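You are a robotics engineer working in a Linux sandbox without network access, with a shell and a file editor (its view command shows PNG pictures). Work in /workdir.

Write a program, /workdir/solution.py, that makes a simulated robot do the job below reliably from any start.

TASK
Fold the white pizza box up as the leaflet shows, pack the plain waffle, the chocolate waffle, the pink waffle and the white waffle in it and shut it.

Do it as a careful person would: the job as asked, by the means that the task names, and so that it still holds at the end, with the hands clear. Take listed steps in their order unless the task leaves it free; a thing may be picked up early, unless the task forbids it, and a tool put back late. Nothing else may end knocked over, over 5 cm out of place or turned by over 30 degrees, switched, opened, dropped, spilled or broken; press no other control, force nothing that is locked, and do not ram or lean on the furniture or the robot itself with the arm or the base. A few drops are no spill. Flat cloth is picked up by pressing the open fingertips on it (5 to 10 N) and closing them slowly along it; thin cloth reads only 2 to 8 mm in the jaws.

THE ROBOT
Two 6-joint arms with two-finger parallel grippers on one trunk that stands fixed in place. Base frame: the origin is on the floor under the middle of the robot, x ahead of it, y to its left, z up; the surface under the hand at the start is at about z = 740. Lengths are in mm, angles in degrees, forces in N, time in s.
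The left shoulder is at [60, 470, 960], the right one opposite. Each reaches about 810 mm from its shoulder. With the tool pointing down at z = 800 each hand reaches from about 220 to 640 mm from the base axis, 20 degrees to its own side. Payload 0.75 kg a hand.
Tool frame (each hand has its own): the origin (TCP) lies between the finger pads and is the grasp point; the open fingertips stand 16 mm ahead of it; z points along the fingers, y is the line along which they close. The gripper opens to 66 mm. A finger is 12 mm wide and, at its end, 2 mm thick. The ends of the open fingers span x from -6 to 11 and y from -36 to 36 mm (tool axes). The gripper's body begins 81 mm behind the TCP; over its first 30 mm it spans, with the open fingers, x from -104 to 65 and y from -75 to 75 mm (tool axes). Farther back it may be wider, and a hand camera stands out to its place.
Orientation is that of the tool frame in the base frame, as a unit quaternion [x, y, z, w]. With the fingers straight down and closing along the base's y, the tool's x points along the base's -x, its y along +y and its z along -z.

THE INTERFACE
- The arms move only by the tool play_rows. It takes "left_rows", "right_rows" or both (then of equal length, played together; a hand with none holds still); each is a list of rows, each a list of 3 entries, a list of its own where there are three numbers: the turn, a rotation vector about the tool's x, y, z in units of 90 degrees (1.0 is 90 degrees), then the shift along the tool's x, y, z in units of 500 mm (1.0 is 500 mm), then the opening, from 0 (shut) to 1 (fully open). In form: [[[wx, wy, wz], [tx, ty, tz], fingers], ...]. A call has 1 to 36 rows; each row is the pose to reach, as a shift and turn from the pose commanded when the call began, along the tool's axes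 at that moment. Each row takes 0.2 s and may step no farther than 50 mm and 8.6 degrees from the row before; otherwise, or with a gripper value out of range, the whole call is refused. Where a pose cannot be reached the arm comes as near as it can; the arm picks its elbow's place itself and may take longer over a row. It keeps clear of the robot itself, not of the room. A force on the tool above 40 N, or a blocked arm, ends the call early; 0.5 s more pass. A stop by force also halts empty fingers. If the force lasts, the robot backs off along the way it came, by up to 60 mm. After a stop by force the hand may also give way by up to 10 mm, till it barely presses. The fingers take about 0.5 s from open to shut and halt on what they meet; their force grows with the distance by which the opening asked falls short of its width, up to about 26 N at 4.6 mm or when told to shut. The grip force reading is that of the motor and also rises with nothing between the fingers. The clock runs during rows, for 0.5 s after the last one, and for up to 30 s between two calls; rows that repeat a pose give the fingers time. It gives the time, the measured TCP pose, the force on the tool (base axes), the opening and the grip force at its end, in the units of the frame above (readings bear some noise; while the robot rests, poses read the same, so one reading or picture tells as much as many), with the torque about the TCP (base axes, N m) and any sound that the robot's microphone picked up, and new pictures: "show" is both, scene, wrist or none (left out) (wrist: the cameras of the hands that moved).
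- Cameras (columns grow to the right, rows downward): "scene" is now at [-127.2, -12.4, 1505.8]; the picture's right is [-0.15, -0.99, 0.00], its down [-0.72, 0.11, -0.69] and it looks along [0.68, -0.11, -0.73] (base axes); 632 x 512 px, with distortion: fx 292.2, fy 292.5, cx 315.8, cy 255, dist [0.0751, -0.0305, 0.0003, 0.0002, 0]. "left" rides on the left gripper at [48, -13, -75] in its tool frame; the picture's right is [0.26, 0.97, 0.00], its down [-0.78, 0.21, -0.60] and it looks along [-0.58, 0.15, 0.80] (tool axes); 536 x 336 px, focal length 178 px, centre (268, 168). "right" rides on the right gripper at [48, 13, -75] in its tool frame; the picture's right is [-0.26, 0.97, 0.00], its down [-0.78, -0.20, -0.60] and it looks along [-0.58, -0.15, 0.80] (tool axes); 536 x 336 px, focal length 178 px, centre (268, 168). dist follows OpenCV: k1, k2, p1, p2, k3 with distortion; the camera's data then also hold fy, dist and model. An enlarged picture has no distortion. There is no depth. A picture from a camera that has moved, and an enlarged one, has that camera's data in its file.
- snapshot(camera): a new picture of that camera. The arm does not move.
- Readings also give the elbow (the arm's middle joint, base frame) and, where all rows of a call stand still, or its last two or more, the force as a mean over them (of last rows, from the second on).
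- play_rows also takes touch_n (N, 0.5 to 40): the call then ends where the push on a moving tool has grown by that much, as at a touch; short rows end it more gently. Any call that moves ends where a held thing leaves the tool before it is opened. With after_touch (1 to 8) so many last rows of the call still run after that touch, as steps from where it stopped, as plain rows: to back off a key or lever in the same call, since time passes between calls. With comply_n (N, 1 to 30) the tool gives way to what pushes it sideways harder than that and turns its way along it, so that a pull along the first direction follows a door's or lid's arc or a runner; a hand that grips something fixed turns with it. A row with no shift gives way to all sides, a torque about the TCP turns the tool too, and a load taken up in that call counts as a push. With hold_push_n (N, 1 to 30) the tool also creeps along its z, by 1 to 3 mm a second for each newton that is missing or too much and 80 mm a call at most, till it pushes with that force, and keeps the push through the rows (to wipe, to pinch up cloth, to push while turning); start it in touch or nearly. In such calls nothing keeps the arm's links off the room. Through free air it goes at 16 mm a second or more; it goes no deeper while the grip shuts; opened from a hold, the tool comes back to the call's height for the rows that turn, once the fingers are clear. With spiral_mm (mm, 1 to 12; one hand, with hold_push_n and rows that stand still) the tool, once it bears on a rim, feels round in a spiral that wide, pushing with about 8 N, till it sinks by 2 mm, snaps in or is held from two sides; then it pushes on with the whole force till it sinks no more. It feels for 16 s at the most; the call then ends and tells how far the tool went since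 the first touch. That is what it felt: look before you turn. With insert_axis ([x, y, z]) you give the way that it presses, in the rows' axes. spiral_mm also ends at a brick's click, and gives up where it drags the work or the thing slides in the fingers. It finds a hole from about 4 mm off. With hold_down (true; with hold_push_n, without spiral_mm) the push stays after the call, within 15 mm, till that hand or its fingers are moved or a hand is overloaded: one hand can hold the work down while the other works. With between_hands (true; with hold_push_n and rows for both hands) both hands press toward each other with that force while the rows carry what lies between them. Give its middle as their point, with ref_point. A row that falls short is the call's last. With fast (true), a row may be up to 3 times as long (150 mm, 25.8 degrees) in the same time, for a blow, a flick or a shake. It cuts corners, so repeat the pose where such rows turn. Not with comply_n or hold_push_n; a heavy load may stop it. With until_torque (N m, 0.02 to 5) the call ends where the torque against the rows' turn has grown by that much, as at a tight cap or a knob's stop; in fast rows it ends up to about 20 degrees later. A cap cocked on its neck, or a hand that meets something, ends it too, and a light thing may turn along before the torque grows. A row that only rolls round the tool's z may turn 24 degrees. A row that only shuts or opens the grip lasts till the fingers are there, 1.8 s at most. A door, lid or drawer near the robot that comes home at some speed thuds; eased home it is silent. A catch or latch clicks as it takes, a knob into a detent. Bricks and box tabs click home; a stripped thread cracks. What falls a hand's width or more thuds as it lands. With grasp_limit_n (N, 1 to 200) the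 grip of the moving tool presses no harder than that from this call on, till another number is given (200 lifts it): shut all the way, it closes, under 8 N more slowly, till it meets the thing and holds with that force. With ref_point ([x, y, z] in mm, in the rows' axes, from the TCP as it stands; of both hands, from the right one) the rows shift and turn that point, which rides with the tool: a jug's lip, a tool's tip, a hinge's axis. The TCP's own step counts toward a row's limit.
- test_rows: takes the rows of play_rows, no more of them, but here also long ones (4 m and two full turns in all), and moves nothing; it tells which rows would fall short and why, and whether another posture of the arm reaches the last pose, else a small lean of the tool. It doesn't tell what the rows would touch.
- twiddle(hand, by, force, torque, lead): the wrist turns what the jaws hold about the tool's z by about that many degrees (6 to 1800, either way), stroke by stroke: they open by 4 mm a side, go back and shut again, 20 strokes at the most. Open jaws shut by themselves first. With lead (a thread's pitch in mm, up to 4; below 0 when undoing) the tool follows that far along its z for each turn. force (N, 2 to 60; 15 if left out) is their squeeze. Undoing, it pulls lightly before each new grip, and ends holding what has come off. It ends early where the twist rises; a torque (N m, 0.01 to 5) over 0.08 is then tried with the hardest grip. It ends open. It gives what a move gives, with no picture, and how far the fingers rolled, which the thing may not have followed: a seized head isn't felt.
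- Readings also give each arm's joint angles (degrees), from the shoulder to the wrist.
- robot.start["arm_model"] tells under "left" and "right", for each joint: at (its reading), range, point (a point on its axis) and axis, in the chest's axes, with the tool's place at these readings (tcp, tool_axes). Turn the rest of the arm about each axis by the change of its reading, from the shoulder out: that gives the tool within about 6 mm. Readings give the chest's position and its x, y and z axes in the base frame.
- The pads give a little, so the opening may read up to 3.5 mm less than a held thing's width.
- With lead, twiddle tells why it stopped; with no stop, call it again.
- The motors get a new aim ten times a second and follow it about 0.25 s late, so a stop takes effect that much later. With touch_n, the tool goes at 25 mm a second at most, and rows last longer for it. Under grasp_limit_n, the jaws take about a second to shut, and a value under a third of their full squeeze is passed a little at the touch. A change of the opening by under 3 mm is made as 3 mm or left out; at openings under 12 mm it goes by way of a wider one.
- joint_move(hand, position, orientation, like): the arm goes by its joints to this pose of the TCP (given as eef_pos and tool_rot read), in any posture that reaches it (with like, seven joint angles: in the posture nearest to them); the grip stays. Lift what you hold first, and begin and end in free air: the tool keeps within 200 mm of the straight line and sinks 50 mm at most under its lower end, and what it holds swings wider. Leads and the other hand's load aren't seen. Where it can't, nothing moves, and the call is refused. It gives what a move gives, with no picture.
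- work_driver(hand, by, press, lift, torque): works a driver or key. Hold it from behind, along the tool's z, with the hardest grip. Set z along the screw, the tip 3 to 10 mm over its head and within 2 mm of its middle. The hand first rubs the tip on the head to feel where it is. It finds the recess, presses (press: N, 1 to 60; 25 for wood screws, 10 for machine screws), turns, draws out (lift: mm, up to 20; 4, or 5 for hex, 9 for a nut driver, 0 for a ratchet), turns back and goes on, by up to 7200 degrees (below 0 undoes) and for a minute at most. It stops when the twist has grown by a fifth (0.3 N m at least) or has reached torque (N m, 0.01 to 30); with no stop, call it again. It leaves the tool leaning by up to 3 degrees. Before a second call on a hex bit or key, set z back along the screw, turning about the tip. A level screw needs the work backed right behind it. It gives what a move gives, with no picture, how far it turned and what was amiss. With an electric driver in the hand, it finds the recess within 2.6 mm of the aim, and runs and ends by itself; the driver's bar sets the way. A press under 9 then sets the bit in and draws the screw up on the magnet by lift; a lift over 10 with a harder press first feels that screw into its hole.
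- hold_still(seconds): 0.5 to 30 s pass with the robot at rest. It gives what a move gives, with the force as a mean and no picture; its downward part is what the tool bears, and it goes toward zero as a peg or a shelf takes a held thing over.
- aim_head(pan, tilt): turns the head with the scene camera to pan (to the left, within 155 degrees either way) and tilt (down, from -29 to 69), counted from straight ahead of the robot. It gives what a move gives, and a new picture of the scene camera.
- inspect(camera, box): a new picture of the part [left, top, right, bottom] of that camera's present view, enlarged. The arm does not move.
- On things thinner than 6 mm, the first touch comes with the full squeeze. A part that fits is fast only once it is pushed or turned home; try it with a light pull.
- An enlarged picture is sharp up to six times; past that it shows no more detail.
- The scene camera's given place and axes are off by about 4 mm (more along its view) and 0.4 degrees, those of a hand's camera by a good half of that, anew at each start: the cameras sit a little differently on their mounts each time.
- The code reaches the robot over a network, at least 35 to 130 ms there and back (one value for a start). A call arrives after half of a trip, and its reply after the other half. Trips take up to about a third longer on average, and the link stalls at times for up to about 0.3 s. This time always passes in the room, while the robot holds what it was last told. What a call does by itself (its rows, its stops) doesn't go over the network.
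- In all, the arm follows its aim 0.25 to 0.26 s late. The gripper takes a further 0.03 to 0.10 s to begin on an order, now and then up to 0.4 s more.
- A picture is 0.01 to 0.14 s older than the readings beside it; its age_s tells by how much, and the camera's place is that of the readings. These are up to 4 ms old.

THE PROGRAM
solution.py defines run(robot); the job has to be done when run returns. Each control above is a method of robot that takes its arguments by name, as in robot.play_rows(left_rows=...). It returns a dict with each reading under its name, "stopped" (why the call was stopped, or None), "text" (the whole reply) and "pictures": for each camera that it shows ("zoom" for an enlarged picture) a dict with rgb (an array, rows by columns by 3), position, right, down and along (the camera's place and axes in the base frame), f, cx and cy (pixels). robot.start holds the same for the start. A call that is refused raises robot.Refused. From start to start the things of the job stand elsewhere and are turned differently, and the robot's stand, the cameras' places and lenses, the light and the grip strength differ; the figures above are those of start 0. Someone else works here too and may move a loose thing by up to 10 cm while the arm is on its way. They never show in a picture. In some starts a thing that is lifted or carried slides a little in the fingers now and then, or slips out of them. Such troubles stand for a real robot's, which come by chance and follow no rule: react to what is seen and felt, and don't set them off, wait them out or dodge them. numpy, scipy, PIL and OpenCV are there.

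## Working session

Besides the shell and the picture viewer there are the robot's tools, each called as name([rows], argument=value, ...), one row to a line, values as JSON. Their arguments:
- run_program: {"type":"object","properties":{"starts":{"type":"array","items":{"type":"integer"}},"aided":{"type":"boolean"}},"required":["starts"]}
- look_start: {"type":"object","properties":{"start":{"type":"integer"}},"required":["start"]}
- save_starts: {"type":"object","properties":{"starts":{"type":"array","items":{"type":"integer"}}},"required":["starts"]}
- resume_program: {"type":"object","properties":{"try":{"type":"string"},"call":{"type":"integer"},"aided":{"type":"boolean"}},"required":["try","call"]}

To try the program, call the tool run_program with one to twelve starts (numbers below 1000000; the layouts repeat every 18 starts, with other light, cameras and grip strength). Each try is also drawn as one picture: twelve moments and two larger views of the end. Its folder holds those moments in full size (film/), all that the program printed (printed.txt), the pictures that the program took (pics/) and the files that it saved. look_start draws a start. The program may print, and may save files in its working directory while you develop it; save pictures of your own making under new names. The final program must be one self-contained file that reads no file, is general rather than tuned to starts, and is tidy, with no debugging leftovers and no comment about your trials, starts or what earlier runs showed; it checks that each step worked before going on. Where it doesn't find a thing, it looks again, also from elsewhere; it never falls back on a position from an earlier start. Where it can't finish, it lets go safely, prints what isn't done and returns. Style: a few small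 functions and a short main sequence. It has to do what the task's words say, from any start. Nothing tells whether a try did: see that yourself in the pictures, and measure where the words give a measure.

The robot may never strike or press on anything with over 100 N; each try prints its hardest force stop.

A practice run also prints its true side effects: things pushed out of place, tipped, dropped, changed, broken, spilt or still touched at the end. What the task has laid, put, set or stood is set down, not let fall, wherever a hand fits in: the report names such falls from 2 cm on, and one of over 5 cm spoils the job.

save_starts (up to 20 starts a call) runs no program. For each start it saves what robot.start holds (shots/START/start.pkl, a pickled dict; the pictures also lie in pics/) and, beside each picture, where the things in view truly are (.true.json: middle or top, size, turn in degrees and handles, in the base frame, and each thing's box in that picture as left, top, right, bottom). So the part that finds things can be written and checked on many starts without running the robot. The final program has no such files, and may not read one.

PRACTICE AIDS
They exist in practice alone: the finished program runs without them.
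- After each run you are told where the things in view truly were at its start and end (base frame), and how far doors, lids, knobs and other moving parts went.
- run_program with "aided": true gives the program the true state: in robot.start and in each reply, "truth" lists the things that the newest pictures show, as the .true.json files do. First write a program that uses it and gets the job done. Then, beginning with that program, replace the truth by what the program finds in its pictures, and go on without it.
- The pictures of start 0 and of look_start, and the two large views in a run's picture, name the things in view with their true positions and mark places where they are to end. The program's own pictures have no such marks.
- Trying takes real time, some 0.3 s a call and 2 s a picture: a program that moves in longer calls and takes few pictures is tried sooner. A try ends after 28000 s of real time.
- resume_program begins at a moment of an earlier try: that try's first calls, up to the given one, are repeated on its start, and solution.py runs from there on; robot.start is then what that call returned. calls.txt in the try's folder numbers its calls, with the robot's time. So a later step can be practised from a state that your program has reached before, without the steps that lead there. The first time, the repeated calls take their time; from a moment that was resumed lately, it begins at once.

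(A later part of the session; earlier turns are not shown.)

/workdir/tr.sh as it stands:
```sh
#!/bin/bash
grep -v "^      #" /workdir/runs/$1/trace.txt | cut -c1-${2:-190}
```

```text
truly, at the start (base frame, mm): white pizza box middle [434.0, 112.0, 741.0], turned 168.0 degrees; plain waffle middle [590.0, -260.0, 760.0], turned 96.0 degrees; white pizza box inside top [433.0, 110.0, 743.0], turned 168.0 degrees; chocolate waffle middle [506.0, -265.0, 760.0], turned 89.0 degrees; pink waffle middle [423.0, -270.0, 760.0], turned 95.0 degrees; white waffle middle [339.0, -275.0, 760.0], turned 91.0 degrees; white pizza box right back ear middle [283.0, 38.0, 741.0], turned to 0.0 degrees (shut 90.0, open 0.0); white pizza box right side middle [305.0, 139.0, 741.0], turned to 0.0 degrees (shut 90.0, open 0.0); white pizza box back wall middle [412.0, 10.0, 741.0], turned to -0.0 degrees (shut 90.0, open 0.0); white pizza box right lid wing middle [272.0, -65.0, 741.0], turned to 0.0 degrees (shut 90.0, open 0.0); white pizza box right front ear middle [327.0, 242.0, 741.0], turned to -0.0 degrees (shut 90.0, open 0.0); white pizza box lid middle [391.0, -87.0, 741.0], turned to 0.0 degrees (shut 90.0, open 0.0); power valve middle [400.0, -403.0, 792.0], turned -90.0 degrees; white pizza box front wall middle [455.0, 214.0, 741.0], turned to -0.0 degrees (shut 90.0, open 0.0); small valve middle [310.0, -395.0, 778.0], turned -90.0 degrees; white pizza box wall top middle [461.0, 242.0, 741.0], turned to -0.0 degrees (shut 90.0, open 0.0)
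truly, at the end (base frame, mm): white pizza box middle [371.0, -67.0, 741.0], turned 0.0 degrees; plain waffle middle [412.0, -29.0, 753.0], turned 0.0 degrees; white pizza box inside top [371.0, -66.0, 743.0], turned 0.0 degrees; chocolate waffle middle [327.0, -29.0, 753.0], turned 0.0 degrees; pink waffle middle [415.0, -92.0, 753.0], turned 0.0 degrees; white waffle middle [326.0, -93.0, 753.0], turned -1.0 degrees; small valve middle [310.0, -395.0, 778.0], turned -90.0 degrees; small valve middle [310.0, -445.0, 778.0], turned -90.0 degrees; power valve middle [400.0, -403.0, 792.0], turned -90.0 degrees; small valve middle [310.0, -495.0, 778.0], turned -90.0 degrees; ball castor middle [332.0, 418.0, 753.0], turned -90.0 degrees; small valve middle [400.0, -468.0, 778.0], turned -90.0 degrees; wheel unit middle [332.0, 486.0, 769.0], turned -90.0 degrees; small valve block middle [310.0, -445.0, 748.0], turned -90.0 degrees; power valve middle [465.0, -403.0, 792.0], turned -90.0 degrees; rectifier valve middle [465.0, -468.0, 792.0], turned -90.0 degrees
truly, parts that move: white pizza box right back ear turns from 90 (shut) to 0 (open) degrees: 0 at the start, -39.6 to 157.3 on the way, 89.4 at the end; white pizza box right side turns from 90 (shut) to 0 (open) degrees: 0 at the start, 0 to 149.4 on the way, 89.8 at the end; white pizza box back wall turns from 90 (shut) to 0 (open) degrees: -0 at the start, -0.5 to 90.5 on the way, 87.5 at the end; white pizza box right lid wing turns from 90 (shut) to 0 (open) degrees: 0 at the start, 0 to 168.6 on the way, 99.9 at the end; white pizza box right front ear turns from 90 (shut) to 0 (open) degrees: -0 at the start, -39.7 to 158.3 on the way, 89.6 at the end; white pizza box lid turns from 90 (shut) to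 0 (open) degrees: 0 at the start, -0.7 to 92.3 on the way, 92.3 at the end; white pizza box front wall turns from 90 (shut) to 0 (open) degrees: -0 at the start, -0.8 to 90.9 on the way, 89.5 at the end; white pizza box wall top turns from 90 (shut) to 0 (open) degrees: -0 at the start, -0 to 97.3 on the way, 82.3 at the end
END t=1429 calls=754 retries=['get right side off x2', 'get left side off x2', 'get liner off table x2', 'fold right wing x2', 'fold left wing x2', 'pack all waffles x4']

start 59: the program ran to its end; ended at 1517 s after 780 calls; force stops 1, the hardest at 40 N; side effects: none; picture: runs/070_start59/film.png
truly, at the start (base frame, mm): white pizza box middle [429.0, 78.0, 741.0], turned 167.0 degrees; plain waffle middle [567.0, -317.0, 760.0], turned 101.0 degrees; white pizza box inside top [429.0, 76.0, 743.0], turned 167.0 degrees; chocolate waffle middle [484.0, -329.0, 760.0], turned 94.0 degrees; pink waffle middle [401.0, -341.0, 760.0], turned 100.0 degrees; white waffle middle [317.0, -352.0, 760.0], turned 96.0 degrees; waffle board middle [442.0, -335.0, 745.0], turned 98.0 degrees; power valve middle [400.0, -453.0, 792.0], turned -90.0 degrees; white pizza box lid flap middle [363.0, -213.0, 741.0], turned to 0.0 degrees (shut 90.0, open 0.0); small valve middle [310.0, -445.0, 778.0], turned -90.0 degrees; power valve middle [465.0, -453.0, 792.0], turned -90.0 degrees; white pizza box lid middle [384.0, -120.0, 741.0], turned to 0.0 degrees (shut 90.0, open 0.0); small valve middle [310.0, -495.0, 778.0], turned -90.0 degrees; white pizza box back wall middle [406.0, -24.0, 741.0], turned to -0.0 degrees (shut 90.0, open 0.0); power valve middle [530.0, -453.0, 792.0], turned -90.0 degrees; white pizza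 box right back ear middle [278.0, 6.0, 741.0], turned to 0.0 degrees (shut 90.0, open 0.0)
truly, at the end (base frame, mm): white pizza box middle [367.0, -65.0, 741.0], turned -1.0 degrees; plain waffle middle [414.0, -28.0, 753.0], turned 179.0 degrees; white pizza box inside top [367.0, -63.0, 743.0], turned -1.0 degrees; chocolate waffle middle [322.0, -27.0, 753.0], turned -1.0 degrees; pink waffle middle [411.0, -91.0, 753.0], turned -1.0 degrees; white waffle middle [322.0, -90.0, 753.0], turned -1.0 degrees; small valve middle [310.0, -445.0, 778.0], turned -90.0 degrees; power valve middle [400.0, -453.0, 792.0], turned -90.0 degrees; small valve middle [310.0, -495.0, 778.0], turned -90.0 degrees; wheel unit middle [332.0, 436.0, 769.0], turned -90.0 degrees; ball castor middle [332.0, 368.0, 753.0], turned -90.0 degrees; wheel unit middle [332.0, 506.0, 769.0], turned -90.0 degrees; small valve middle [310.0, -545.0, 778.0], turned -90.0 degrees; small valve block middle [310.0, -495.0, 748.0], turned -90.0 degrees; power valve middle [465.0, -453.0, 792.0], turned -90.0 degrees; small valve middle [400.0, -518.0, 778.0], turned -90.0 degrees
truly, parts that move: white pizza box lid flap turns from 90 (shut) to 0 (open) degrees: 0 at the start, 0 to 124.3 on the way, 87 at the end; white pizza box lid turns from 90 (shut) to 0 (open) degrees: 0 at the start, -0.9 to 92.6 on the way, 92.6 at the end; white pizza box back wall turns from 90 (shut) to 0 (open) degrees: -0 at the start, -0.7 to 90.5 on the way, 87.5 at the end; white pizza box right back ear turns from 90 (shut) to 0 (open) degrees: 0 at the start, -48 to 160.3 on the way, 89.4 at the end; white pizza box right lid wing turns from 90 (shut) to 0 (open) degrees: 0 at the start, 0 to 172 on the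 way, 99.6 at the end; white pizza box right side turns from 90 (shut) to 0 (open) degrees: 0 at the start, 0 to 151.6 on the way, 89.9 at the end; white pizza box left back ear turns from 90 (shut) to 0 (open) degrees: 0 at the start, -24.5 to 153.9 on the way, 89.5 at the end; white pizza box left lid wing turns from 90 (shut) to 0 (open) degrees: 0 at the start, 0 to 172 on the way, 98.3 at the end
END t=1515 calls=780 retries=['get right side off x2', 'get left side off x5', 'fold right front ear x2', 'get right wing off x2', 'get left wing off x2', 'get flap off table x2', 'pack all waffles x4']

start 62: the program ran to its end; ended at 1485 s after 745 calls; force stops 0; side effects: none; picture: runs/070_start62/film.png
truly, at the start (base frame, mm): white pizza box middle [436.0, 107.0, 741.0], turned 166.0 degrees; plain waffle middle [321.0, -315.0, 760.0], turned -84.0 degrees; white pizza box inside top [436.0, 106.0, 743.0], turned 166.0 degrees; chocolate waffle middle [405.0, -310.0, 760.0], turned -91.0 degrees; pink waffle middle [489.0, -306.0, 760.0], turned -85.0 degrees; white waffle middle [573.0, -301.0, 760.0], turned -89.0 degrees; white pizza box right back ear middle [283.0, 40.0, 741.0], turned to 0.0 degrees (shut 90.0, open 0.0); white pizza box back wall middle [410.0, 6.0, 741.0], turned to -0.0 degrees (shut 90.0, open 0.0); power valve middle [415.0, -453.0, 792.0], turned -90.0 degrees; white pizza box right side middle [308.0, 140.0, 741.0], turned to 0.0 degrees (shut 90.0, open 0.0); power valve middle [480.0, -453.0, 792.0], turned -90.0 degrees; power valve middle [350.0, -453.0, 792.0], turned -90.0 degrees; rectifier valve middle [415.0, -518.0, 792.0], turned -90.0 degrees; power valve middle [480.0, -518.0,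 792.0], turned -90.0 degrees; white pizza box right lid wing middle [267.0, -62.0, 741.0], turned to 0.0 degrees (shut 90.0, open 0.0); white pizza box lid middle [385.0, -90.0, 741.0], turned to 0.0 degrees (shut 90.0, open 0.0)
truly, at the end (base frame, mm): white pizza box middle [361.0, -85.0, 741.0], turned 1.0 degrees; plain waffle middle [407.0, -47.0, 753.0], turned 1.0 degrees; white pizza box inside top [361.0, -83.0, 743.0], turned 1.0 degrees; chocolate waffle middle [315.0, -47.0, 753.0], turned -180.0 degrees; pink waffle middle [403.0, -109.0, 753.0], turned -179.0 degrees; white waffle middle [315.0, -112.0, 753.0], turned -179.0 degrees; power valve middle [350.0, -453.0, 792.0], turned -90.0 degrees; small valve middle [260.0, -445.0, 778.0], turned -90.0 degrees; wheel unit middle [282.0, 436.0, 769.0], turned -90.0 degrees; small valve middle [260.0, -495.0, 778.0], turned -90.0 degrees; power valve middle [415.0, -453.0, 792.0], turned -90.0 degrees; ball castor middle [282.0, 368.0, 753.0], turned -90.0 degrees; small valve middle [350.0, -518.0, 778.0], turned -90.0 degrees; wheel unit middle [282.0, 506.0, 769.0], turned -90.0 degrees; small valve middle [260.0, -545.0, 778.0], turned -90.0 degrees; rectifier valve middle [415.0, -518.0, 792.0], turned -90.0 degrees
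truly, parts that move: white pizza box right back ear turns from 90 (shut) to 0 (open) degrees: 0 at the start, -53.2 to 161.3 on the way, 90 at the end; white pizza box back wall turns from 90 (shut) to 0 (open) degrees: -0 at the start, -0.7 to 90.5 on the way, 50.1 at the end; white pizza box right side turns from 90 (shut) to 0 (open) degrees: 0 at the start, 0 to 153.1 on the way, 89.9 at the end; white pizza box right lid wing turns from 90 (shut) to 0 (open) degrees: 0 at the start, 0 to 171.6 on the way, 99 at the end; white pizza box lid turns from 90 (shut) to 0 (open) degrees: 0 at the start, -0.9 to 76.8 on the way, 43.2 at the end; white pizza box lid flap turns from 90 (shut) to 0 (open) degrees: 0 at the start, 0 to 124.3 on the way, 71.1 at the end; white pizza box left lid wing turns from 90 (shut) to 0 (open) degrees: 0 at the start, 0 to 171.8 on the way, 99.4 at the end; white pizza box left back ear turns from 90 (shut) to 0 (open) degrees: 0 at the start, -33.2 to 156.9 on the way, 88.4 at the end
END t=1470 calls=745 retries=['get right side off x2', 'get left side off x2', 'fold right front ear x2', 'get liner off table x2', 'get right wing off x2', 'get left wing off x2', 'pack all waffles x4']

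start 64: the program ran to its end; ended at 1262 s after 667 calls; force stops 0; side effects: none; picture: runs/070_start64/film.png
truly, at the start (base frame, mm): white pizza box middle [384.0, 179.0, 741.0], turned 175.0 degrees; plain waffle middle [435.0, -284.0, 760.0], turned -82.0 degrees; white pizza box inside top [383.0, 177.0, 743.0], turned 175.0 degrees; chocolate waffle middle [518.0, -277.0, 760.0], turned -89.0 degrees; pink waffle middle [602.0, -269.0, 760.0], turned -83.0 degrees; white waffle middle [686.0, -262.0, 760.0], turned -87.0 degrees; white pizza box back wall middle [375.0, 75.0, 741.0], turned to -0.0 degrees (shut 90.0, open 0.0); white pizza box lid middle [367.0, -24.0, 741.0], turned to 0.0 degrees (shut 90.0, open 0.0); white pizza box right back ear middle [244.0, 87.0, 741.0], turned to 0.0 degrees (shut 90.0, open 0.0); white pizza box right lid wing middle [246.0, -17.0, 741.0], turned to 0.0 degrees (shut 90.0, open 0.0); white pizza box right side middle [252.0, 190.0, 741.0], turned to 0.0 degrees (shut 90.0, open 0.0); white pizza box left back ear middle [506.0, 65.0, 741.0], turned to 0.0 degrees (shut 90.0, open 0.0); power valve middle [400.0, -403.0, 792.0], turned -90.0 degrees; white pizza box left lid wing middle [487.0, -37.0, 741.0], turned to 0.0 degrees (shut 90.0, open 0.0); white pizza box lid flap middle [359.0, -118.0, 741.0], turned to 0.0 degrees (shut 90.0, open 0.0); small valve middle [310.0, -395.0, 778.0], turned -90.0 degrees
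truly, at the end (base frame, mm): white pizza box middle [363.0, -62.0, 741.0], turned -1.0 degrees; plain waffle middle [408.0, -24.0, 753.0], turned 178.0 degrees; white pizza box inside top [363.0, -60.0, 743.0], turned -1.0 degrees; chocolate waffle middle [320.0, -14.0, 753.0], turned 178.0 degrees; pink waffle middle [403.0, -87.0, 753.0], turned 179.0 degrees; white waffle middle [318.0, -87.0, 753.0], turned 179.0 degrees; small valve middle [310.0, -395.0, 778.0], turned -90.0 degrees; small valve middle [310.0, -445.0, 778.0], turned -90.0 degrees; power valve middle [400.0, -403.0, 792.0], turned -90.0 degrees; small valve middle [310.0, -495.0, 778.0], turned -90.0 degrees; ball castor middle [332.0, 418.0, 753.0], turned -90.0 degrees; small valve block middle [310.0, -445.0, 748.0], turned -90.0 degrees; small valve middle [400.0, -468.0, 778.0], turned -90.0 degrees; wheel unit middle [332.0, 486.0, 769.0], turned -90.0 degrees; power valve middle [465.0, -403.0, 792.0], turned -90.0 degrees; rectifier valve middle [465.0, -468.0, 792.0], turned -90.0 degrees
truly, parts that move: white pizza box back wall turns from 90 (shut) to 0 (open) degrees: -0 at the start, -0.4 to 90.5 on the way, 87.5 at the end; white pizza box lid turns from 90 (shut) to 0 (open) degrees: 0 at the start, -1 to 92.9 on the way, 92.9 at the end; white pizza box right back ear turns from 90 (shut) to 0 (open) degrees: 0 at the start, -43.7 to 159.1 on the way, 89.4 at the end; white pizza box right lid wing turns from 90 (shut) to 0 (open) degrees: 0 at the start, 0 to 172 on the way, 99.1 at the end; white pizza box right side turns from 90 (shut) to 0 (open) degrees: 0 at the start, 0 to 150.5 on the way, 89.8 at the end; white pizza box left back ear turns from 90 (shut) to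 0 (open) degrees: 0 at the start, -26.8 to 157.6 on the way, 89.5 at the end; white pizza box left lid wing turns from 90 (shut) to 0 (open) degrees: 0 at the start, 0 to 172 on the way, 98.4 at the end; white pizza box lid flap turns from 90 (shut) to 0 (open) degrees: 0 at the start, 0 to 124.9 on the way, 86.8 at the end
END t=1261 calls=667 retries=['get left side off x2', 'get right side off x2', 'get left wing off x2', 'pack all waffles x4']

start 55: the program ran to its end; ended at 881 s after 475 calls; force stops 1, the hardest at 40 N; side effects: waffle box lid is still touched; picture: runs/070_start55/film.png
truly, at the start (base frame, mm): white pizza box middle [396.0, 40.0, 741.0], turned 22.0 degrees; plain waffle middle [419.0, -281.0, 760.0], turned -82.0 degrees; white pizza box inside top [395.0, 41.0, 743.0], turned 22.0 degrees; chocolate waffle middle [503.0, -274.0, 760.0], turned -89.0 degrees; pink waffle middle [587.0, -268.0, 760.0], turned -83.0 degrees; white waffle middle [670.0, -261.0, 760.0], turned -87.0 degrees; white pizza box left side middle [273.0, -9.0, 741.0], turned to 0.0 degrees (shut 90.0, open 0.0); power valve middle [400.0, -403.0, 792.0], turned -90.0 degrees; white pizza box back wall middle [357.0, 137.0, 741.0], turned to -0.0 degrees (shut 90.0, open 0.0); white pizza box front wall middle [434.0, -57.0, 741.0], turned to -0.0 degrees (shut 90.0, open 0.0); small valve middle [310.0, -395.0, 778.0], turned -90.0 degrees; white pizza box left back ear middle [235.0, 88.0, 741.0], turned to 0.0 degrees (shut 90.0, open 0.0); power valve middle [465.0, -403.0, 792.0], turned -90.0 degrees; white pizza box left front ear middle [312.0, -106.0, 741.0], turned to -0.0 degrees (shut 90.0, open 0.0); small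 valve middle [310.0, -445.0, 778.0], turned -90.0 degrees; white pizza box wall top middle [445.0, -84.0, 741.0], turned to -0.0 degrees (shut 90.0, open 0.0)
truly, at the end (base frame, mm): white pizza box middle [507.0, 428.0, 1116.0], turned 94.0 degrees; plain waffle middle [419.0, -281.0, 760.0], turned -82.0 degrees; white pizza box inside top [505.0, 427.0, 1117.0], turned 94.0 degrees; chocolate waffle middle [503.0, -274.0, 760.0], turned -89.0 degrees; pink waffle middle [587.0, -268.0, 760.0], turned -83.0 degrees; white waffle middle [670.0, -261.0, 760.0], turned -87.0 degrees; white pizza box left lid wing middle [309.0, 410.0, 985.0], turned to 27.2 degrees (shut 90.0, open 0.0); white pizza box lid middle [311.0, 472.0, 1087.0], turned to -2.8 degrees (shut 90.0, open 0.0); white pizza box lid flap middle [221.0, 496.0, 1071.0], turned to 0.1 degrees (shut 90.0, open 0.0); white pizza box left back ear middle [430.0, 384.0, 1048.0], turned to 88.5 degrees (shut 90.0, open 0.0); white pizza box back wall middle [406.0, 448.0, 1102.0], turned to -1.7 degrees (shut 90.0, open 0.0); white pizza box left side middle [505.0, 357.0, 1033.0], turned to 90.0 degrees (shut 90.0, open 0.0); white pizza box right lid wing middle [305.0, 529.0, 1193.0], turned to 0.3 degrees (shut 90.0, open 0.0); white pizza box right back ear middle [424.0, 457.0, 1188.0], turned to 87.7 degrees (shut 90.0, open 0.0); small valve middle [310.0, -395.0, 778.0], turned -90.0 degrees; small valve middle [310.0, -445.0, 778.0], turned -90.0 degrees
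truly, parts that move: white pizza box left side turns from 90 (shut) to 0 (open) degrees: 0 at the start, 0 to 154.1 on the way, 90 at the end; white pizza box back wall turns from 90 (shut) to 0 (open) degrees: -0 at the start, -1.7 to 0.3 on the way, -1.7 at the end; white pizza box front wall turns from 90 (shut) to 0 (open) degrees: -0 at the start, -0.1 to 92.4 on the way, 89.5 at the end; white pizza box left back ear turns from 90 (shut) to 0 (open) degrees: 0 at the start, -56.9 to 160.7 on the way, 88.5 at the end; white pizza box left front ear turns from 90 (shut) to 0 (open) degrees: -0 at the start, -56.9 to 111.8 on the way, 89.6 at the end; white pizza box wall top turns from 90 (shut) to 0 (open) degrees: -0 at the start, -0 to 80.4 on the way, 80.4 at the end; white pizza box lid flap turns from 90 (shut) to 0 (open) degrees: 0 at the start, 0 to 0.1 on the way, 0.1 at the end; white pizza box lid turns from 90 (shut) to 0 (open) degrees: -0 at the start, -3.7 to 0.5 on the way, -2.8 at the end
Stopped: the box cannot be made out. Not done: folding the lid, packing the waffles, shutting the box.
END t=875 calls=475 retries=['get right side off x2', 'get left side off x2', 'get liner off table x2', 'lock front wall x2', 'get left wing off x2']

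start 57: the program ran to its end; ended at 1584 s after 839 calls; force stops 1, the hardest at 40 N; side effects: none; picture: runs/070_start57/film.png
truly, at the start (base frame, mm): white pizza box middle [423.0, 181.0, 741.0], turned 170.0 degrees; plain waffle middle [600.0, -275.0, 760.0], turned 89.0 degrees; white pizza box inside top [423.0, 179.0, 743.0], turned 170.0 degrees; chocolate waffle middle [516.0, -270.0, 760.0], turned 82.0 degrees; pink waffle middle [432.0, -264.0, 760.0], turned 88.0 degrees; white waffle middle [348.0, -259.0, 760.0], turned 84.0 degrees; white pizza box right lid wing middle [267.0, -1.0, 741.0], turned to 0.0 degrees (shut 90.0, open 0.0); white pizza box right back ear middle [275.0, 102.0, 741.0], turned to 0.0 degrees (shut 90.0, open 0.0); power valve middle [400.0, -403.0, 792.0], turned -90.0 degrees; white pizza box lid middle [387.0, -19.0, 741.0], turned to 0.0 degrees (shut 90.0, open 0.0); white pizza box back wall middle [405.0, 78.0, 741.0], turned to -0.0 degrees (shut 90.0, open 0.0); white pizza box lid flap middle [370.0, -112.0, 741.0], turned to 0.0 degrees (shut 90.0, open 0.0); small valve middle [310.0, -395.0, 778.0], turned -90.0 degrees; waffle board middle [474.0, -267.0, 745.0], turned 86.0 degrees; power valve middle [465.0, -403.0, 792.0], turned -90.0 degrees; white pizza box right side middle [293.0, 204.0, 741.0], turned to 0.0 degrees (shut 90.0, open 0.0)
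truly, at the end (base frame, mm): white pizza box middle [366.0, -69.0, 741.0], turned 0.0 degrees; plain waffle middle [406.0, -30.0, 753.0], turned 0.0 degrees; white pizza box inside top [366.0, -68.0, 743.0], turned 0.0 degrees; chocolate waffle middle [321.0, -30.0, 753.0], turned -1.0 degrees; pink waffle middle [410.0, -94.0, 753.0], turned 0.0 degrees; white waffle middle [321.0, -94.0, 753.0], turned -1.0 degrees; small valve middle [310.0, -395.0, 778.0], turned -90.0 degrees; small valve middle [310.0, -445.0, 778.0], turned -90.0 degrees; power valve middle [400.0, -403.0, 792.0], turned -90.0 degrees; small valve middle [310.0, -495.0, 778.0], turned -90.0 degrees; ball castor middle [332.0, 418.0, 753.0], turned -90.0 degrees; small valve middle [400.0, -468.0, 778.0], turned -90.0 degrees; wheel unit middle [332.0, 486.0, 769.0], turned -90.0 degrees; small valve block middle [310.0, -445.0, 748.0], turned -90.0 degrees; power valve middle [465.0, -403.0, 792.0], turned -90.0 degrees; rectifier valve middle [465.0, -468.0, 792.0], turned -90.0 degrees
truly, parts that move: white pizza box right lid wing turns from 90 (shut) to 0 (open) degrees: 0 at the start, 0 to 172 on the way, 99.3 at the end; white pizza box right back ear turns from 90 (shut) to 0 (open) degrees: 0 at the start, -39.5 to 158.5 on the way, 89.5 at the end; white pizza box lid turns from 90 (shut) to 0 (open) degrees: 0 at the start, -1 to 93.4 on the way, 93.4 at the end; white pizza box back wall turns from 90 (shut) to 0 (open) degrees: -0 at the start, -0.6 to 90.5 on the way, 87.6 at the end; white pizza box lid flap turns from 90 (shut) to 0 (open) degrees: 0 at the start, 0 to 125.6 on the way, 86.4 at the end; white pizza box right side turns from 90 (shut) to 0 (open) degrees: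 0 at the start, 0 to 149.4 on the way, 89.4 at the end; white pizza box right front ear turns from 90 (shut) to 0 (open) degrees: -0 at the start, -39.6 to 156.9 on the way, 89.6 at the end; white pizza box inner wall turns from 90 (shut) to 0 (open) degrees: -0 at the start, -0 to 134 on the way, 106.5 at the end
END t=1582 calls=839 retries=['get right side off x2', 'get left side off x3', 'fold right front ear x2', 'get liner off table x2', 'lock front wall x2', 'get left wing off x3', 'fold right wing x2', 'pack all waffles x4']

start 58: the program ran to its end; ended at 1842 s after 978 calls; force stops 2, the hardest at 47 N; side effects: none; picture: runs/070_start58/film.png
truly, at the start (base frame, mm): white pizza box middle [395.0, 137.0, 741.0], turned 174.0 degrees; plain waffle middle [328.0, -293.0, 760.0], turned -86.0 degrees; white pizza box inside top [394.0, 135.0, 743.0], turned 174.0 degrees; chocolate waffle middle [412.0, -292.0, 760.0], turned -93.0 degrees; pink waffle middle [496.0, -290.0, 760.0], turned -87.0 degrees; white waffle middle [580.0, -289.0, 760.0], turned -91.0 degrees; power valve middle [400.0, -403.0, 792.0], turned -90.0 degrees; waffle board middle [454.0, -291.0, 745.0], turned -89.0 degrees; power valve middle [465.0, -403.0, 792.0], turned -90.0 degrees; white pizza box lid flap middle [366.0, -159.0, 741.0], turned to 0.0 degrees (shut 90.0, open 0.0); small valve middle [310.0, -395.0, 778.0], turned -90.0 degrees; white pizza box back wall middle [384.0, 33.0, 741.0], turned to -0.0 degrees (shut 90.0, open 0.0); white pizza box right back ear middle [254.0, 47.0, 741.0], turned to 0.0 degrees (shut 90.0, open 0.0); white pizza box right side middle [264.0, 150.0, 741.0], turned to 0.0 degrees (shut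 90.0, open 0.0); power valve middle [530.0, -403.0, 792.0], turned -90.0 degrees; small valve middle [310.0, -445.0, 778.0], turned -90.0 degrees
truly, at the end (base frame, mm): white pizza box middle [371.0, -173.0, 741.0], turned 1.0 degrees; plain waffle middle [418.0, -123.0, 753.0], turned 1.0 degrees; white pizza box inside top [371.0, -171.0, 743.0], turned 1.0 degrees; chocolate waffle middle [324.0, -129.0, 753.0], turned -179.0 degrees; pink waffle middle [417.0, -192.0, 753.0], turned -178.0 degrees; white waffle middle [324.0, -195.0, 753.0], turned -179.0 degrees; small valve middle [310.0, -395.0, 778.0], turned -90.0 degrees; small valve middle [310.0, -445.0, 778.0], turned -90.0 degrees; power valve middle [400.0, -403.0, 792.0], turned -90.0 degrees; small valve middle [310.0, -495.0, 778.0], turned -90.0 degrees; ball castor middle [332.0, 418.0, 753.0], turned -90.0 degrees; small valve middle [400.0, -468.0, 778.0], turned -90.0 degrees; small valve block middle [310.0, -445.0, 748.0], turned -90.0 degrees; white pizza box wall top middle [374.0, -284.0, 783.0], turned to 46.2 degrees (shut 90.0, open 0.0); wheel unit middle [332.0, 486.0, 769.0], turned -90.0 degrees; white pizza box inner wall middle [374.0, -260.0, 792.0], turned to 70.7 degrees (shut 90.0, open 0.0)
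truly, parts that move: white pizza box lid flap turns from 90 (shut) to 0 (open) degrees: 0 at the start, 0 to 123.2 on the way, 69.6 at the end; white pizza box back wall turns from 90 (shut) to 0 (open) degrees: -0 at the start, -0.6 to 90.5 on the way, 39.7 at the end; white pizza box right back ear turns from 90 (shut) to 0 (open) degrees: 0 at the start, -35.4 to 147.1 on the way, 83.2 at the end; white pizza box right side turns from 90 (shut) to 0 (open) degrees: 0 at the start, 0 to 148.5 on the way, 86.7 at the end; white pizza box right front ear turns from 90 (shut) to 0 (open) degrees: -0 at the start, -35.4 to 119.1 on the way, 84.3 at the end; white pizza box lid turns from 90 (shut) to 0 (open) degrees: 0 at the start, -1 to 13.1 on the way, 3.1 at the end; white pizza box right lid wing turns from 90 (shut) to 0 (open) degrees: 0 at the start, 0 to 166.3 on the way, 95.5 at the end; white pizza box left lid wing turns from 90 (shut) to 0 (open) degrees: 0 at the start, 0 to 172 on the way, 98.9 at the end
END t=1838 calls=978 retries=['get left side off x2', 'get right side off x2', 'get liner off table x2', 'square sides x2', 'get liner off table x3', 'lock front wall x5', 'get left wing off x2', 'move box x3', 'pack all waffles x4']

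start 60: the program ran to its end; ended at 1404 s after 728 calls; force stops 1, the hardest at 40 N; side effects: none; picture: runs/070_start60/film.png
truly, at the start (base frame, mm): white pizza box middle [438.0, 133.0, 741.0], turned 164.0 degrees; plain waffle middle [657.0, -323.0, 760.0], turned 82.0 degrees; white pizza box inside top [438.0, 131.0, 743.0], turned 164.0 degrees; chocolate waffle middle [575.0, -307.0, 760.0], turned 75.0 degrees; pink waffle middle [492.0, -290.0, 760.0], turned 81.0 degrees; white waffle middle [410.0, -274.0, 760.0], turned 77.0 degrees; white pizza box back wall middle [409.0, 32.0, 741.0], turned to -0.0 degrees (shut 90.0, open 0.0); white pizza box right back ear middle [283.0, 69.0, 741.0], turned to 0.0 degrees (shut 90.0, open 0.0); white pizza box lid middle [382.0, -63.0, 741.0], turned to -0.0 degrees (shut 90.0, open 0.0); white pizza box right lid wing middle [265.0, -32.0, 741.0], turned to 0.0 degrees (shut 90.0, open 0.0); white pizza box right side middle [312.0, 169.0, 741.0], turned to -0.0 degrees (shut 90.0, open 0.0); power valve middle [450.0, -453.0, 792.0], turned -90.0 degrees; small valve middle [360.0, -445.0, 778.0], turned -90.0 degrees; power valve middle [515.0, -453.0, 792.0], turned -90.0 degrees; white pizza box left back ear middle [536.0, -3.0, 741.0], turned to 0.0 degrees (shut 90.0, open 0.0); white pizza box lid flap middle [356.0, -154.0, 741.0], turned to 0.0 degrees (shut 90.0, open 0.0)
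truly, at the end (base frame, mm): white pizza box middle [353.0, -70.0, 741.0], turned -1.0 degrees; plain waffle middle [389.0, -30.0, 753.0], turned -1.0 degrees; white pizza box inside top [354.0, -68.0, 743.0], turned -1.0 degrees; chocolate waffle middle [311.0, -31.0, 753.0], turned -2.0 degrees; pink waffle middle [395.0, -95.0, 753.0], turned -1.0 degrees; white waffle middle [306.0, -95.0, 753.0], turned -1.0 degrees; small valve middle [360.0, -445.0, 778.0], turned -90.0 degrees; small valve middle [360.0, -495.0, 778.0], turned -90.0 degrees; wheel unit middle [382.0, 436.0, 769.0], turned -90.0 degrees; power valve middle [450.0, -453.0, 792.0], turned -90.0 degrees; ball castor middle [382.0, 368.0, 753.0], turned -90.0 degrees; small valve middle [360.0, -545.0, 778.0], turned -90.0 degrees; wheel unit middle [382.0, 506.0, 769.0], turned -90.0 degrees; small valve block middle [360.0, -495.0, 748.0], turned -90.0 degrees; small valve middle [450.0, -518.0, 778.0], turned -90.0 degrees; power valve middle [515.0, -453.0, 792.0], turned -90.0 degrees
truly, parts that move: white pizza box back wall turns from 90 (shut) to 0 (open) degrees: -0 at the start, -1 to 90.5 on the way, 87.6 at the end; white pizza box right back ear turns from 90 (shut) to 0 (open) degrees: 0 at the start, -46.7 to 160.1 on the way, 89.5 at the end; white pizza box lid turns from 90 (shut) to 0 (open) degrees: -0 at the start, -1 to 93.2 on the way, 93.2 at the end; white pizza box right lid wing turns from 90 (shut) to 0 (open) degrees: 0 at the start, 0 to 172 on the way, 99.8 at the end; white pizza box right side turns from 90 (shut) to 0 (open) degrees: -0 at the start, -0 to 151.2 on the way, 90.4 at the end; white pizza box left back ear turns from 90 (shut) to 0 (open)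 degrees: 0 at the start, -35.1 to 153.5 on the way, 89.5 at the end; white pizza box lid flap turns from 90 (shut) to 0 (open) degrees: 0 at the start, 0 to 125.5 on the way, 86.6 at the end; white pizza box right front ear turns from 90 (shut) to 0 (open) degrees: -0 at the start, -46.7 to 158.6 on the way, 89.6 at the end
END t=1402 calls=728 retries=['get right side off x2', 'get left side off x2', 'fold right front ear x2', 'get liner off table x2', 'pack all waffles x4']

start 54: the program ran to its end; ended at 1309 s after 700 calls; force stops 0; side effects: none; picture: runs/070_start54/film.png
truly, at the start (base frame, mm): white pizza box middle [429.0, 166.0, 741.0], turned -177.0 degrees; plain waffle middle [272.0, -261.0, 760.0], turned -90.0 degrees; white pizza box inside top [429.0, 165.0, 743.0], turned -177.0 degrees; chocolate waffle middle [356.0, -265.0, 760.0], turned -97.0 degrees; pink waffle middle [440.0, -269.0, 760.0], turned -91.0 degrees; white waffle middle [524.0, -273.0, 760.0], turned -95.0 degrees; white pizza box right back ear middle [303.0, 56.0, 741.0], turned to 0.0 degrees (shut 90.0, open 0.0); white pizza box back wall middle [435.0, 62.0, 741.0], turned to -0.0 degrees (shut 90.0, open 0.0); white pizza box right lid wing middle [319.0, -46.0, 741.0], turned to 0.0 degrees (shut 90.0, open 0.0); white pizza box lid middle [439.0, -37.0, 741.0], turned to 0.0 degrees (shut 90.0, open 0.0); white pizza box right side middle [298.0, 160.0, 741.0], turned to 0.0 degrees (shut 90.0, open 0.0); waffle board middle [398.0, -267.0, 745.0], turned -93.0 degrees; white pizza box lid flap middle [444.0, -131.0, 741.0], turned to 0.0 degrees (shut 90.0, open 0.0); power valve middle [350.0, -403.0, 792.0], turned -90.0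 degrees; power valve middle [415.0, -403.0, 792.0], turned -90.0 degrees; white pizza box left back ear middle [566.0, 69.0, 741.0], turned to 0.0 degrees (shut 90.0, open 0.0)
truly, at the end (base frame, mm): white pizza box middle [362.0, -69.0, 741.0], turned 1.0 degrees; plain waffle middle [404.0, -28.0, 753.0], turned 0.0 degrees; white pizza box inside top [362.0, -67.0, 743.0], turned 1.0 degrees; chocolate waffle middle [319.0, -30.0, 753.0], turned -180.0 degrees; pink waffle middle [407.0, -91.0, 753.0], turned -179.0 degrees; white waffle middle [318.0, -96.0, 753.0], turned -180.0 degrees; power valve middle [350.0, -403.0, 792.0], turned -90.0 degrees; small valve middle [260.0, -395.0, 778.0], turned -90.0 degrees; small valve middle [260.0, -445.0, 778.0], turned -90.0 degrees; power valve middle [415.0, -403.0, 792.0], turned -90.0 degrees; small valve middle [350.0, -468.0, 778.0], turned -90.0 degrees; small valve middle [260.0, -495.0, 778.0], turned -90.0 degrees; ball castor middle [282.0, 418.0, 753.0], turned -90.0 degrees; rectifier valve middle [415.0, -468.0, 792.0], turned -90.0 degrees; wheel unit middle [282.0, 486.0, 769.0], turned -90.0 degrees; small valve block middle [260.0, -445.0, 748.0], turned -90.0 degrees
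truly, parts that move: white pizza box right back ear turns from 90 (shut) to 0 (open) degrees: 0 at the start, -42.9 to 160.3 on the way, 89.5 at the end; white pizza box back wall turns from 90 (shut) to 0 (open) degrees: -0 at the start, -0.6 to 90.5 on the way, 87.5 at the end; white pizza box right lid wing turns from 90 (shut) to 0 (open) degrees: 0 at the start, 0 to 169.5 on the way, 97.4 at the end; white pizza box lid turns from 90 (shut) to 0 (open) degrees: 0 at the start, -0.9 to 92.3 on the way, 92.3 at the end; white pizza box right side turns from 90 (shut) to 0 (open) degrees: 0 at the start, 0 to 150.2 on the way, 89.8 at the end; white pizza box lid flap turns from 90 (shut) to 0 (open) degrees: 0 at the start, 0 to 124.9 on the way, 87.4 at the end; white pizza box left back ear turns from 90 (shut) to 0 (open) degrees: 0 at the start, -63.3 to 156.6 on the way, 89.4 at the end; white pizza box right front ear turns from 90 (shut) to 0 (open) degrees: -0 at the start, -43 to 164.5 on the way, 89.6 at the end
END t=1307 calls=700 retries=['get right side off x2', 'get left side off x2', 'get left wing off x2', 'move box x2', 'pack all waffles x4']
```

```bash
cd /workdir; cp -r src src_070; for r in 55 53; do echo == $r; grep -n "STAGE" runs/070_start$r/trace.txt | tail -4; done; awk '/STAGE 1_1 call .* get the left wing/{f=1} f{print; n++} n>16{exit}' runs/070_start55/trace.txt | cut -c1-170; echo; ./tr.sh 070_start53 | tail -32 | cut -c1-210
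```

```text
== 55
407:STAGE 2_0 call 348 t=660 square the sides
496:STAGE 1_0 call 428 t=782 get the left wing off the table
497:STAGE 2_0 call 428 t=782 move the box
526:STAGE 1_1 call 452 t=832 get the left wing off the table
== 53
586:STAGE 1_0 call 503 t=939 fold the right wing
587:STAGE 2_0 call 503 t=939 move the box
628:STAGE 1_1 call 539 t=1016 fold the right wing
629:STAGE 2_0 call 539 t=1016 get the right wing off the table
STAGE 1_1 call 452 t=832 get the left wing off the table
    cost pinch_up act 0 ['left', 0, 0, -1]
      #453 834s joint come_down<pinch_up L tip[284.2 216.9 864.2] F[-3.  4.  0.] w59.7 
      #454 837s play_ come_down<pinch_up L tip[310.  161.2 749.3] F[ 1. -1.  2.] w59.7 
      #455 839s play_ come_down<pinch_up L tip[310.4 160.6 742.1] F[-2.  3.  5.] w59.3 
      #456 840s play_ press<pinch_up L tip[310.7 160.7 742. ] F[ 1. -1. 18.] w59.3 
      #457 841s play_ press<pinch_up L tip[310.4 160.7 742. ] F[ 1. -1. 19.] w59.7 
      #458 842s play_ press<pinch_up L tip[310.4 160.7 742. ] F[ 2. -2. 27.] w59.7 
      #459 843s play_ pinch_up<act L tip[313.7 161.6 742. ] F[-8.  1. 20.] w49.9 
      #460 849s play_ pinch_up<act L tip[314.  161.6 741.9] F[-8.  1. 21.] w49.1 
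      #461 852s play_ pinch_up<act L tip[320.5 161.3 757.6] F[-7.  4. 16.] w37.4 
      #462 855s play_ pinch_up<act L tip[309.2 161.1 755.5] F[ 4. -4. -3.] w58.9 
      #463 858s play_ rise<pinch_up L tip[288.5 204.3 860.9] F[ 4. -4. -3.] w58.9 
      #464 859s joint park<look L tip[293.  398.6 995.6] F[ 4. -2.  0.] w58.9 
      #465 859s inspe sighting<sighting TRUE lw=27 lid=-3 lbe=88 back=-2 ls=90 rbe=88
  LOOK #465 0.00 [444.8 -54.1  -5.8] front=90 ledge=80 liner=100 rs=89 rfe=88 rbe=85 ls=89 lfe=88 lbe=90 lw=46 | off [ -65.2 -487.1  -97.8] lw=19
      #466 859s inspe sighting<sighting 

    cost easiest swing_up 0 [0, -1]
    cost easiest from_behind 3 [0, 90]
  LOOK #502 0.73 [380.9 134.  174.5] front=90 ledge=80 liner=100 back=30 lid=8 flap=9 rs=89 rfe=88 rbe=90 rw=9 ls=89 lfe=88 lbe=88 lw=25 | off [-0.1  3.   0.5] 
  LOOK #503 0.72 [380.8 134.1 174.4] front=90 ledge=80 liner=100 back=31 lid=8 flap=7 rs=89 rfe=88 rbe=90 rw=9 ls=89 lfe=88 lbe=88 lw=25 | off [-0.2  3.1  0.4] 
STAGE 1_0 call 503 t=939 fold the right wing
STAGE 2_0 call 503 t=939 move the box
    cost easiest tow 3 ['left', 'front', 0, -10, 1]
  LOOK #514 0.91 [434.1 122.8 179.9] floor=32 front=90 ledge=80 liner=100 back=32 flap=20 rs=89 rfe=88 rbe=92 rw=15 ls=89 lfe=88 lbe=88 lw=28 | off [-0.9 13.8 -0.1] 
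    cost sweep act 17 ['left', '.', '.']
  LOOK #539 0.90 [433.5 122.1 179.9] floor=32 front=90 ledge=80 liner=100 back=32 flap=20 rs=89 rfe=88 rbe=92 rw=11 ls=89 lfe=88 lbe=88 lw=27 | off [-1.5 14.1 -0.1] 
STAGE 1_1 call 539 t=1016 fold the right wing
STAGE 2_0 call 539 t=1016 get the right wing off the table
    cost pinch_up act 6 ['right', 0, -5, 1]
  LOOK #552 0.00 [441.8 137.9 172.9] front=90 ledge=80 liner=100 back=32 flap=20 rs=89 rfe=88 rbe=92 rw=8 ls=89 lfe=88 lbe=76 lw=30 | off [-52.2 523.9  80.9] rw=-19 lbe=-12
  LOOK #553 0.00 [437.8 133.9 174.4] front=90 ledge=80 liner=100 back=29 flap=17 rs=89 rfe=88 rbe=92 rw=40 ls=89 lfe=88 lbe=67 lw=30 | off [-56.2 520.9  81.4] rw=13 flap=-4 lbe=-21
  LOOK #555 wide 0.14 [300.4  20.5 198.3] floor=7 front=90 ledge=80 liner=100 back=15 flap=18 rs=89 rfe=88 rbe=92 ls=89 lfe=88 lbe=88 lw=19 | off [-193.6  409.5  106.3] rw=-27 back=-15 lw=-1
  LOOK #556 0.11 [311.1  20.6 200.3] floor=7 front=90 ledge=80 liner=100 back=16 flap=27 rs=89 rfe=88 rbe=92 rw=22 ls=89 lfe=88 lbe=88 lw=16 | off [-181.9  409.6  107.3] rw=-5 flap=5 back=-1
  LOOK #558 wide 0.22 [514.8  40.9 182.3] floor=37 front=90 ledge=80 liner=100 back=33 flap=26 rs=89 rfe=88 rbe=92 rw=35 ls=89 lfe=88 lbe=88 lw=24 | off [ 21.8 429.9  89.3] rw=8 flap=4 lw=-6
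  LOOK #559 0.18 [516.8  44.  182.2] floor=55 front=90 ledge=80 liner=100 back=54 flap=24 rs=89 rfe=88 rbe=92 rw=28 ls=89 lfe=88 lbe=87 lw=18 | off [ 23.8 432.   89.2] back=24 lw=-11
  LOOK #561 wide 0.14 [293.3  22.4 198.4] floor=8 front=90 ledge=80 liner=100 back=18 flap=21 rs=89 rfe=88 rbe=95 ls=89 lfe=88 lbe=88 lw=22 | off [-199.7  410.4  105.4] rw=-27 rbe=6 back=-13
  LOOK #562 0.10 [283.3  19.7 196.8] floor=19 front=90 ledge=80 liner=100 back=21 flap=24 rs=89 rfe=88 rbe=95 rw=8 ls=89 lfe=88 lbe=88 lw=22 | off [-209.7  407.7  103.8] rw=-19 rbe=6 back=-1
    cost sweep act 17 ['left', '.', '.']
  LOOK #587 0.00 [421.5 106.1 184.4] front=90 ledge=80 liner=100 back=32 flap=23 rs=89 rfe=88 rbe=89 rw=8 ls=89 lfe=88 lbe=91 lw=27 | off [-189.5  277.1  103.4] 
  LOOK #588 0.05 [437.4  97.6 181.7] floor=24 front=90 ledge=80 liner=100 back=17 flap=32 rs=89 rfe=88 rbe=99 rw=51 ls=89 lfe=88 lbe=91 lw=27 | off [-173.6  268.6  100.7] 
  LOOK #590 wide 0.22 [448.1  45.4 181.3] floor=14 front=90 ledge=80 liner=100 back=15 flap=20 rs=89 rfe=88 rbe=95 rw=13 ls=89 lfe=88 lbe=84 lw=27 | off [-162.9  216.4  100.3] 
  LOOK #591 0.09 [455.   36.8 178.4] front=90 ledge=80 liner=100 flap=27 rs=89 rfe=88 rbe=96 rw=31 ls=89 lfe=88 lbe=86 lw=27 | off [-156.   207.8   97.4] 
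  LOOK #593 wide 0.25 [458.7  35.9 173.6] front=90 ledge=80 liner=100 back=31 flap=20 rs=89 rfe=88 rbe=88 rw=47 ls=89 lfe=88 lbe=88 lw=30 | off [-152.3  206.9   92.6] 
  LOOK #594 0.16 [454.1  35.1 171.7] floor=29 front=90 ledge=80 liner=100 back=30 flap=13 rs=89 rfe=88 rbe=88 rw=51 ls=89 lfe=88 lbe=93 lw=29 | off [-156.9  206.1   90.7] 
  LOOK #596 wide 0.17 [445.8  45.8 181. ] floor=25 front=90 ledge=80 liner=100 back=25 flap=18 rs=89 rfe=88 rbe=92 rw=16 ls=89 lfe=88 lbe=95 lw=27 | off [-165.2  216.8  100. ] 
  LOOK #597 0.13 [440.2  47.2 180.3] floor=26 front=90 ledge=80 liner=100 back=27 flap=18 rs=89 rfe=88 rbe=92 rw=29 ls=89 lfe=88 lbe=95 lw=27 | off [-170.8  218.2   99.3] 
  TROUBLE Trouble the box cannot be made out @ fold_lid>fold_in>achieve>achieve>look
END t=1162 calls=597 retries=['get right side off x2', 'get left side off x2', 'fold left side x2', 'lock front wall x2', 'get left wing off x2', 'fold right wing x2']
```

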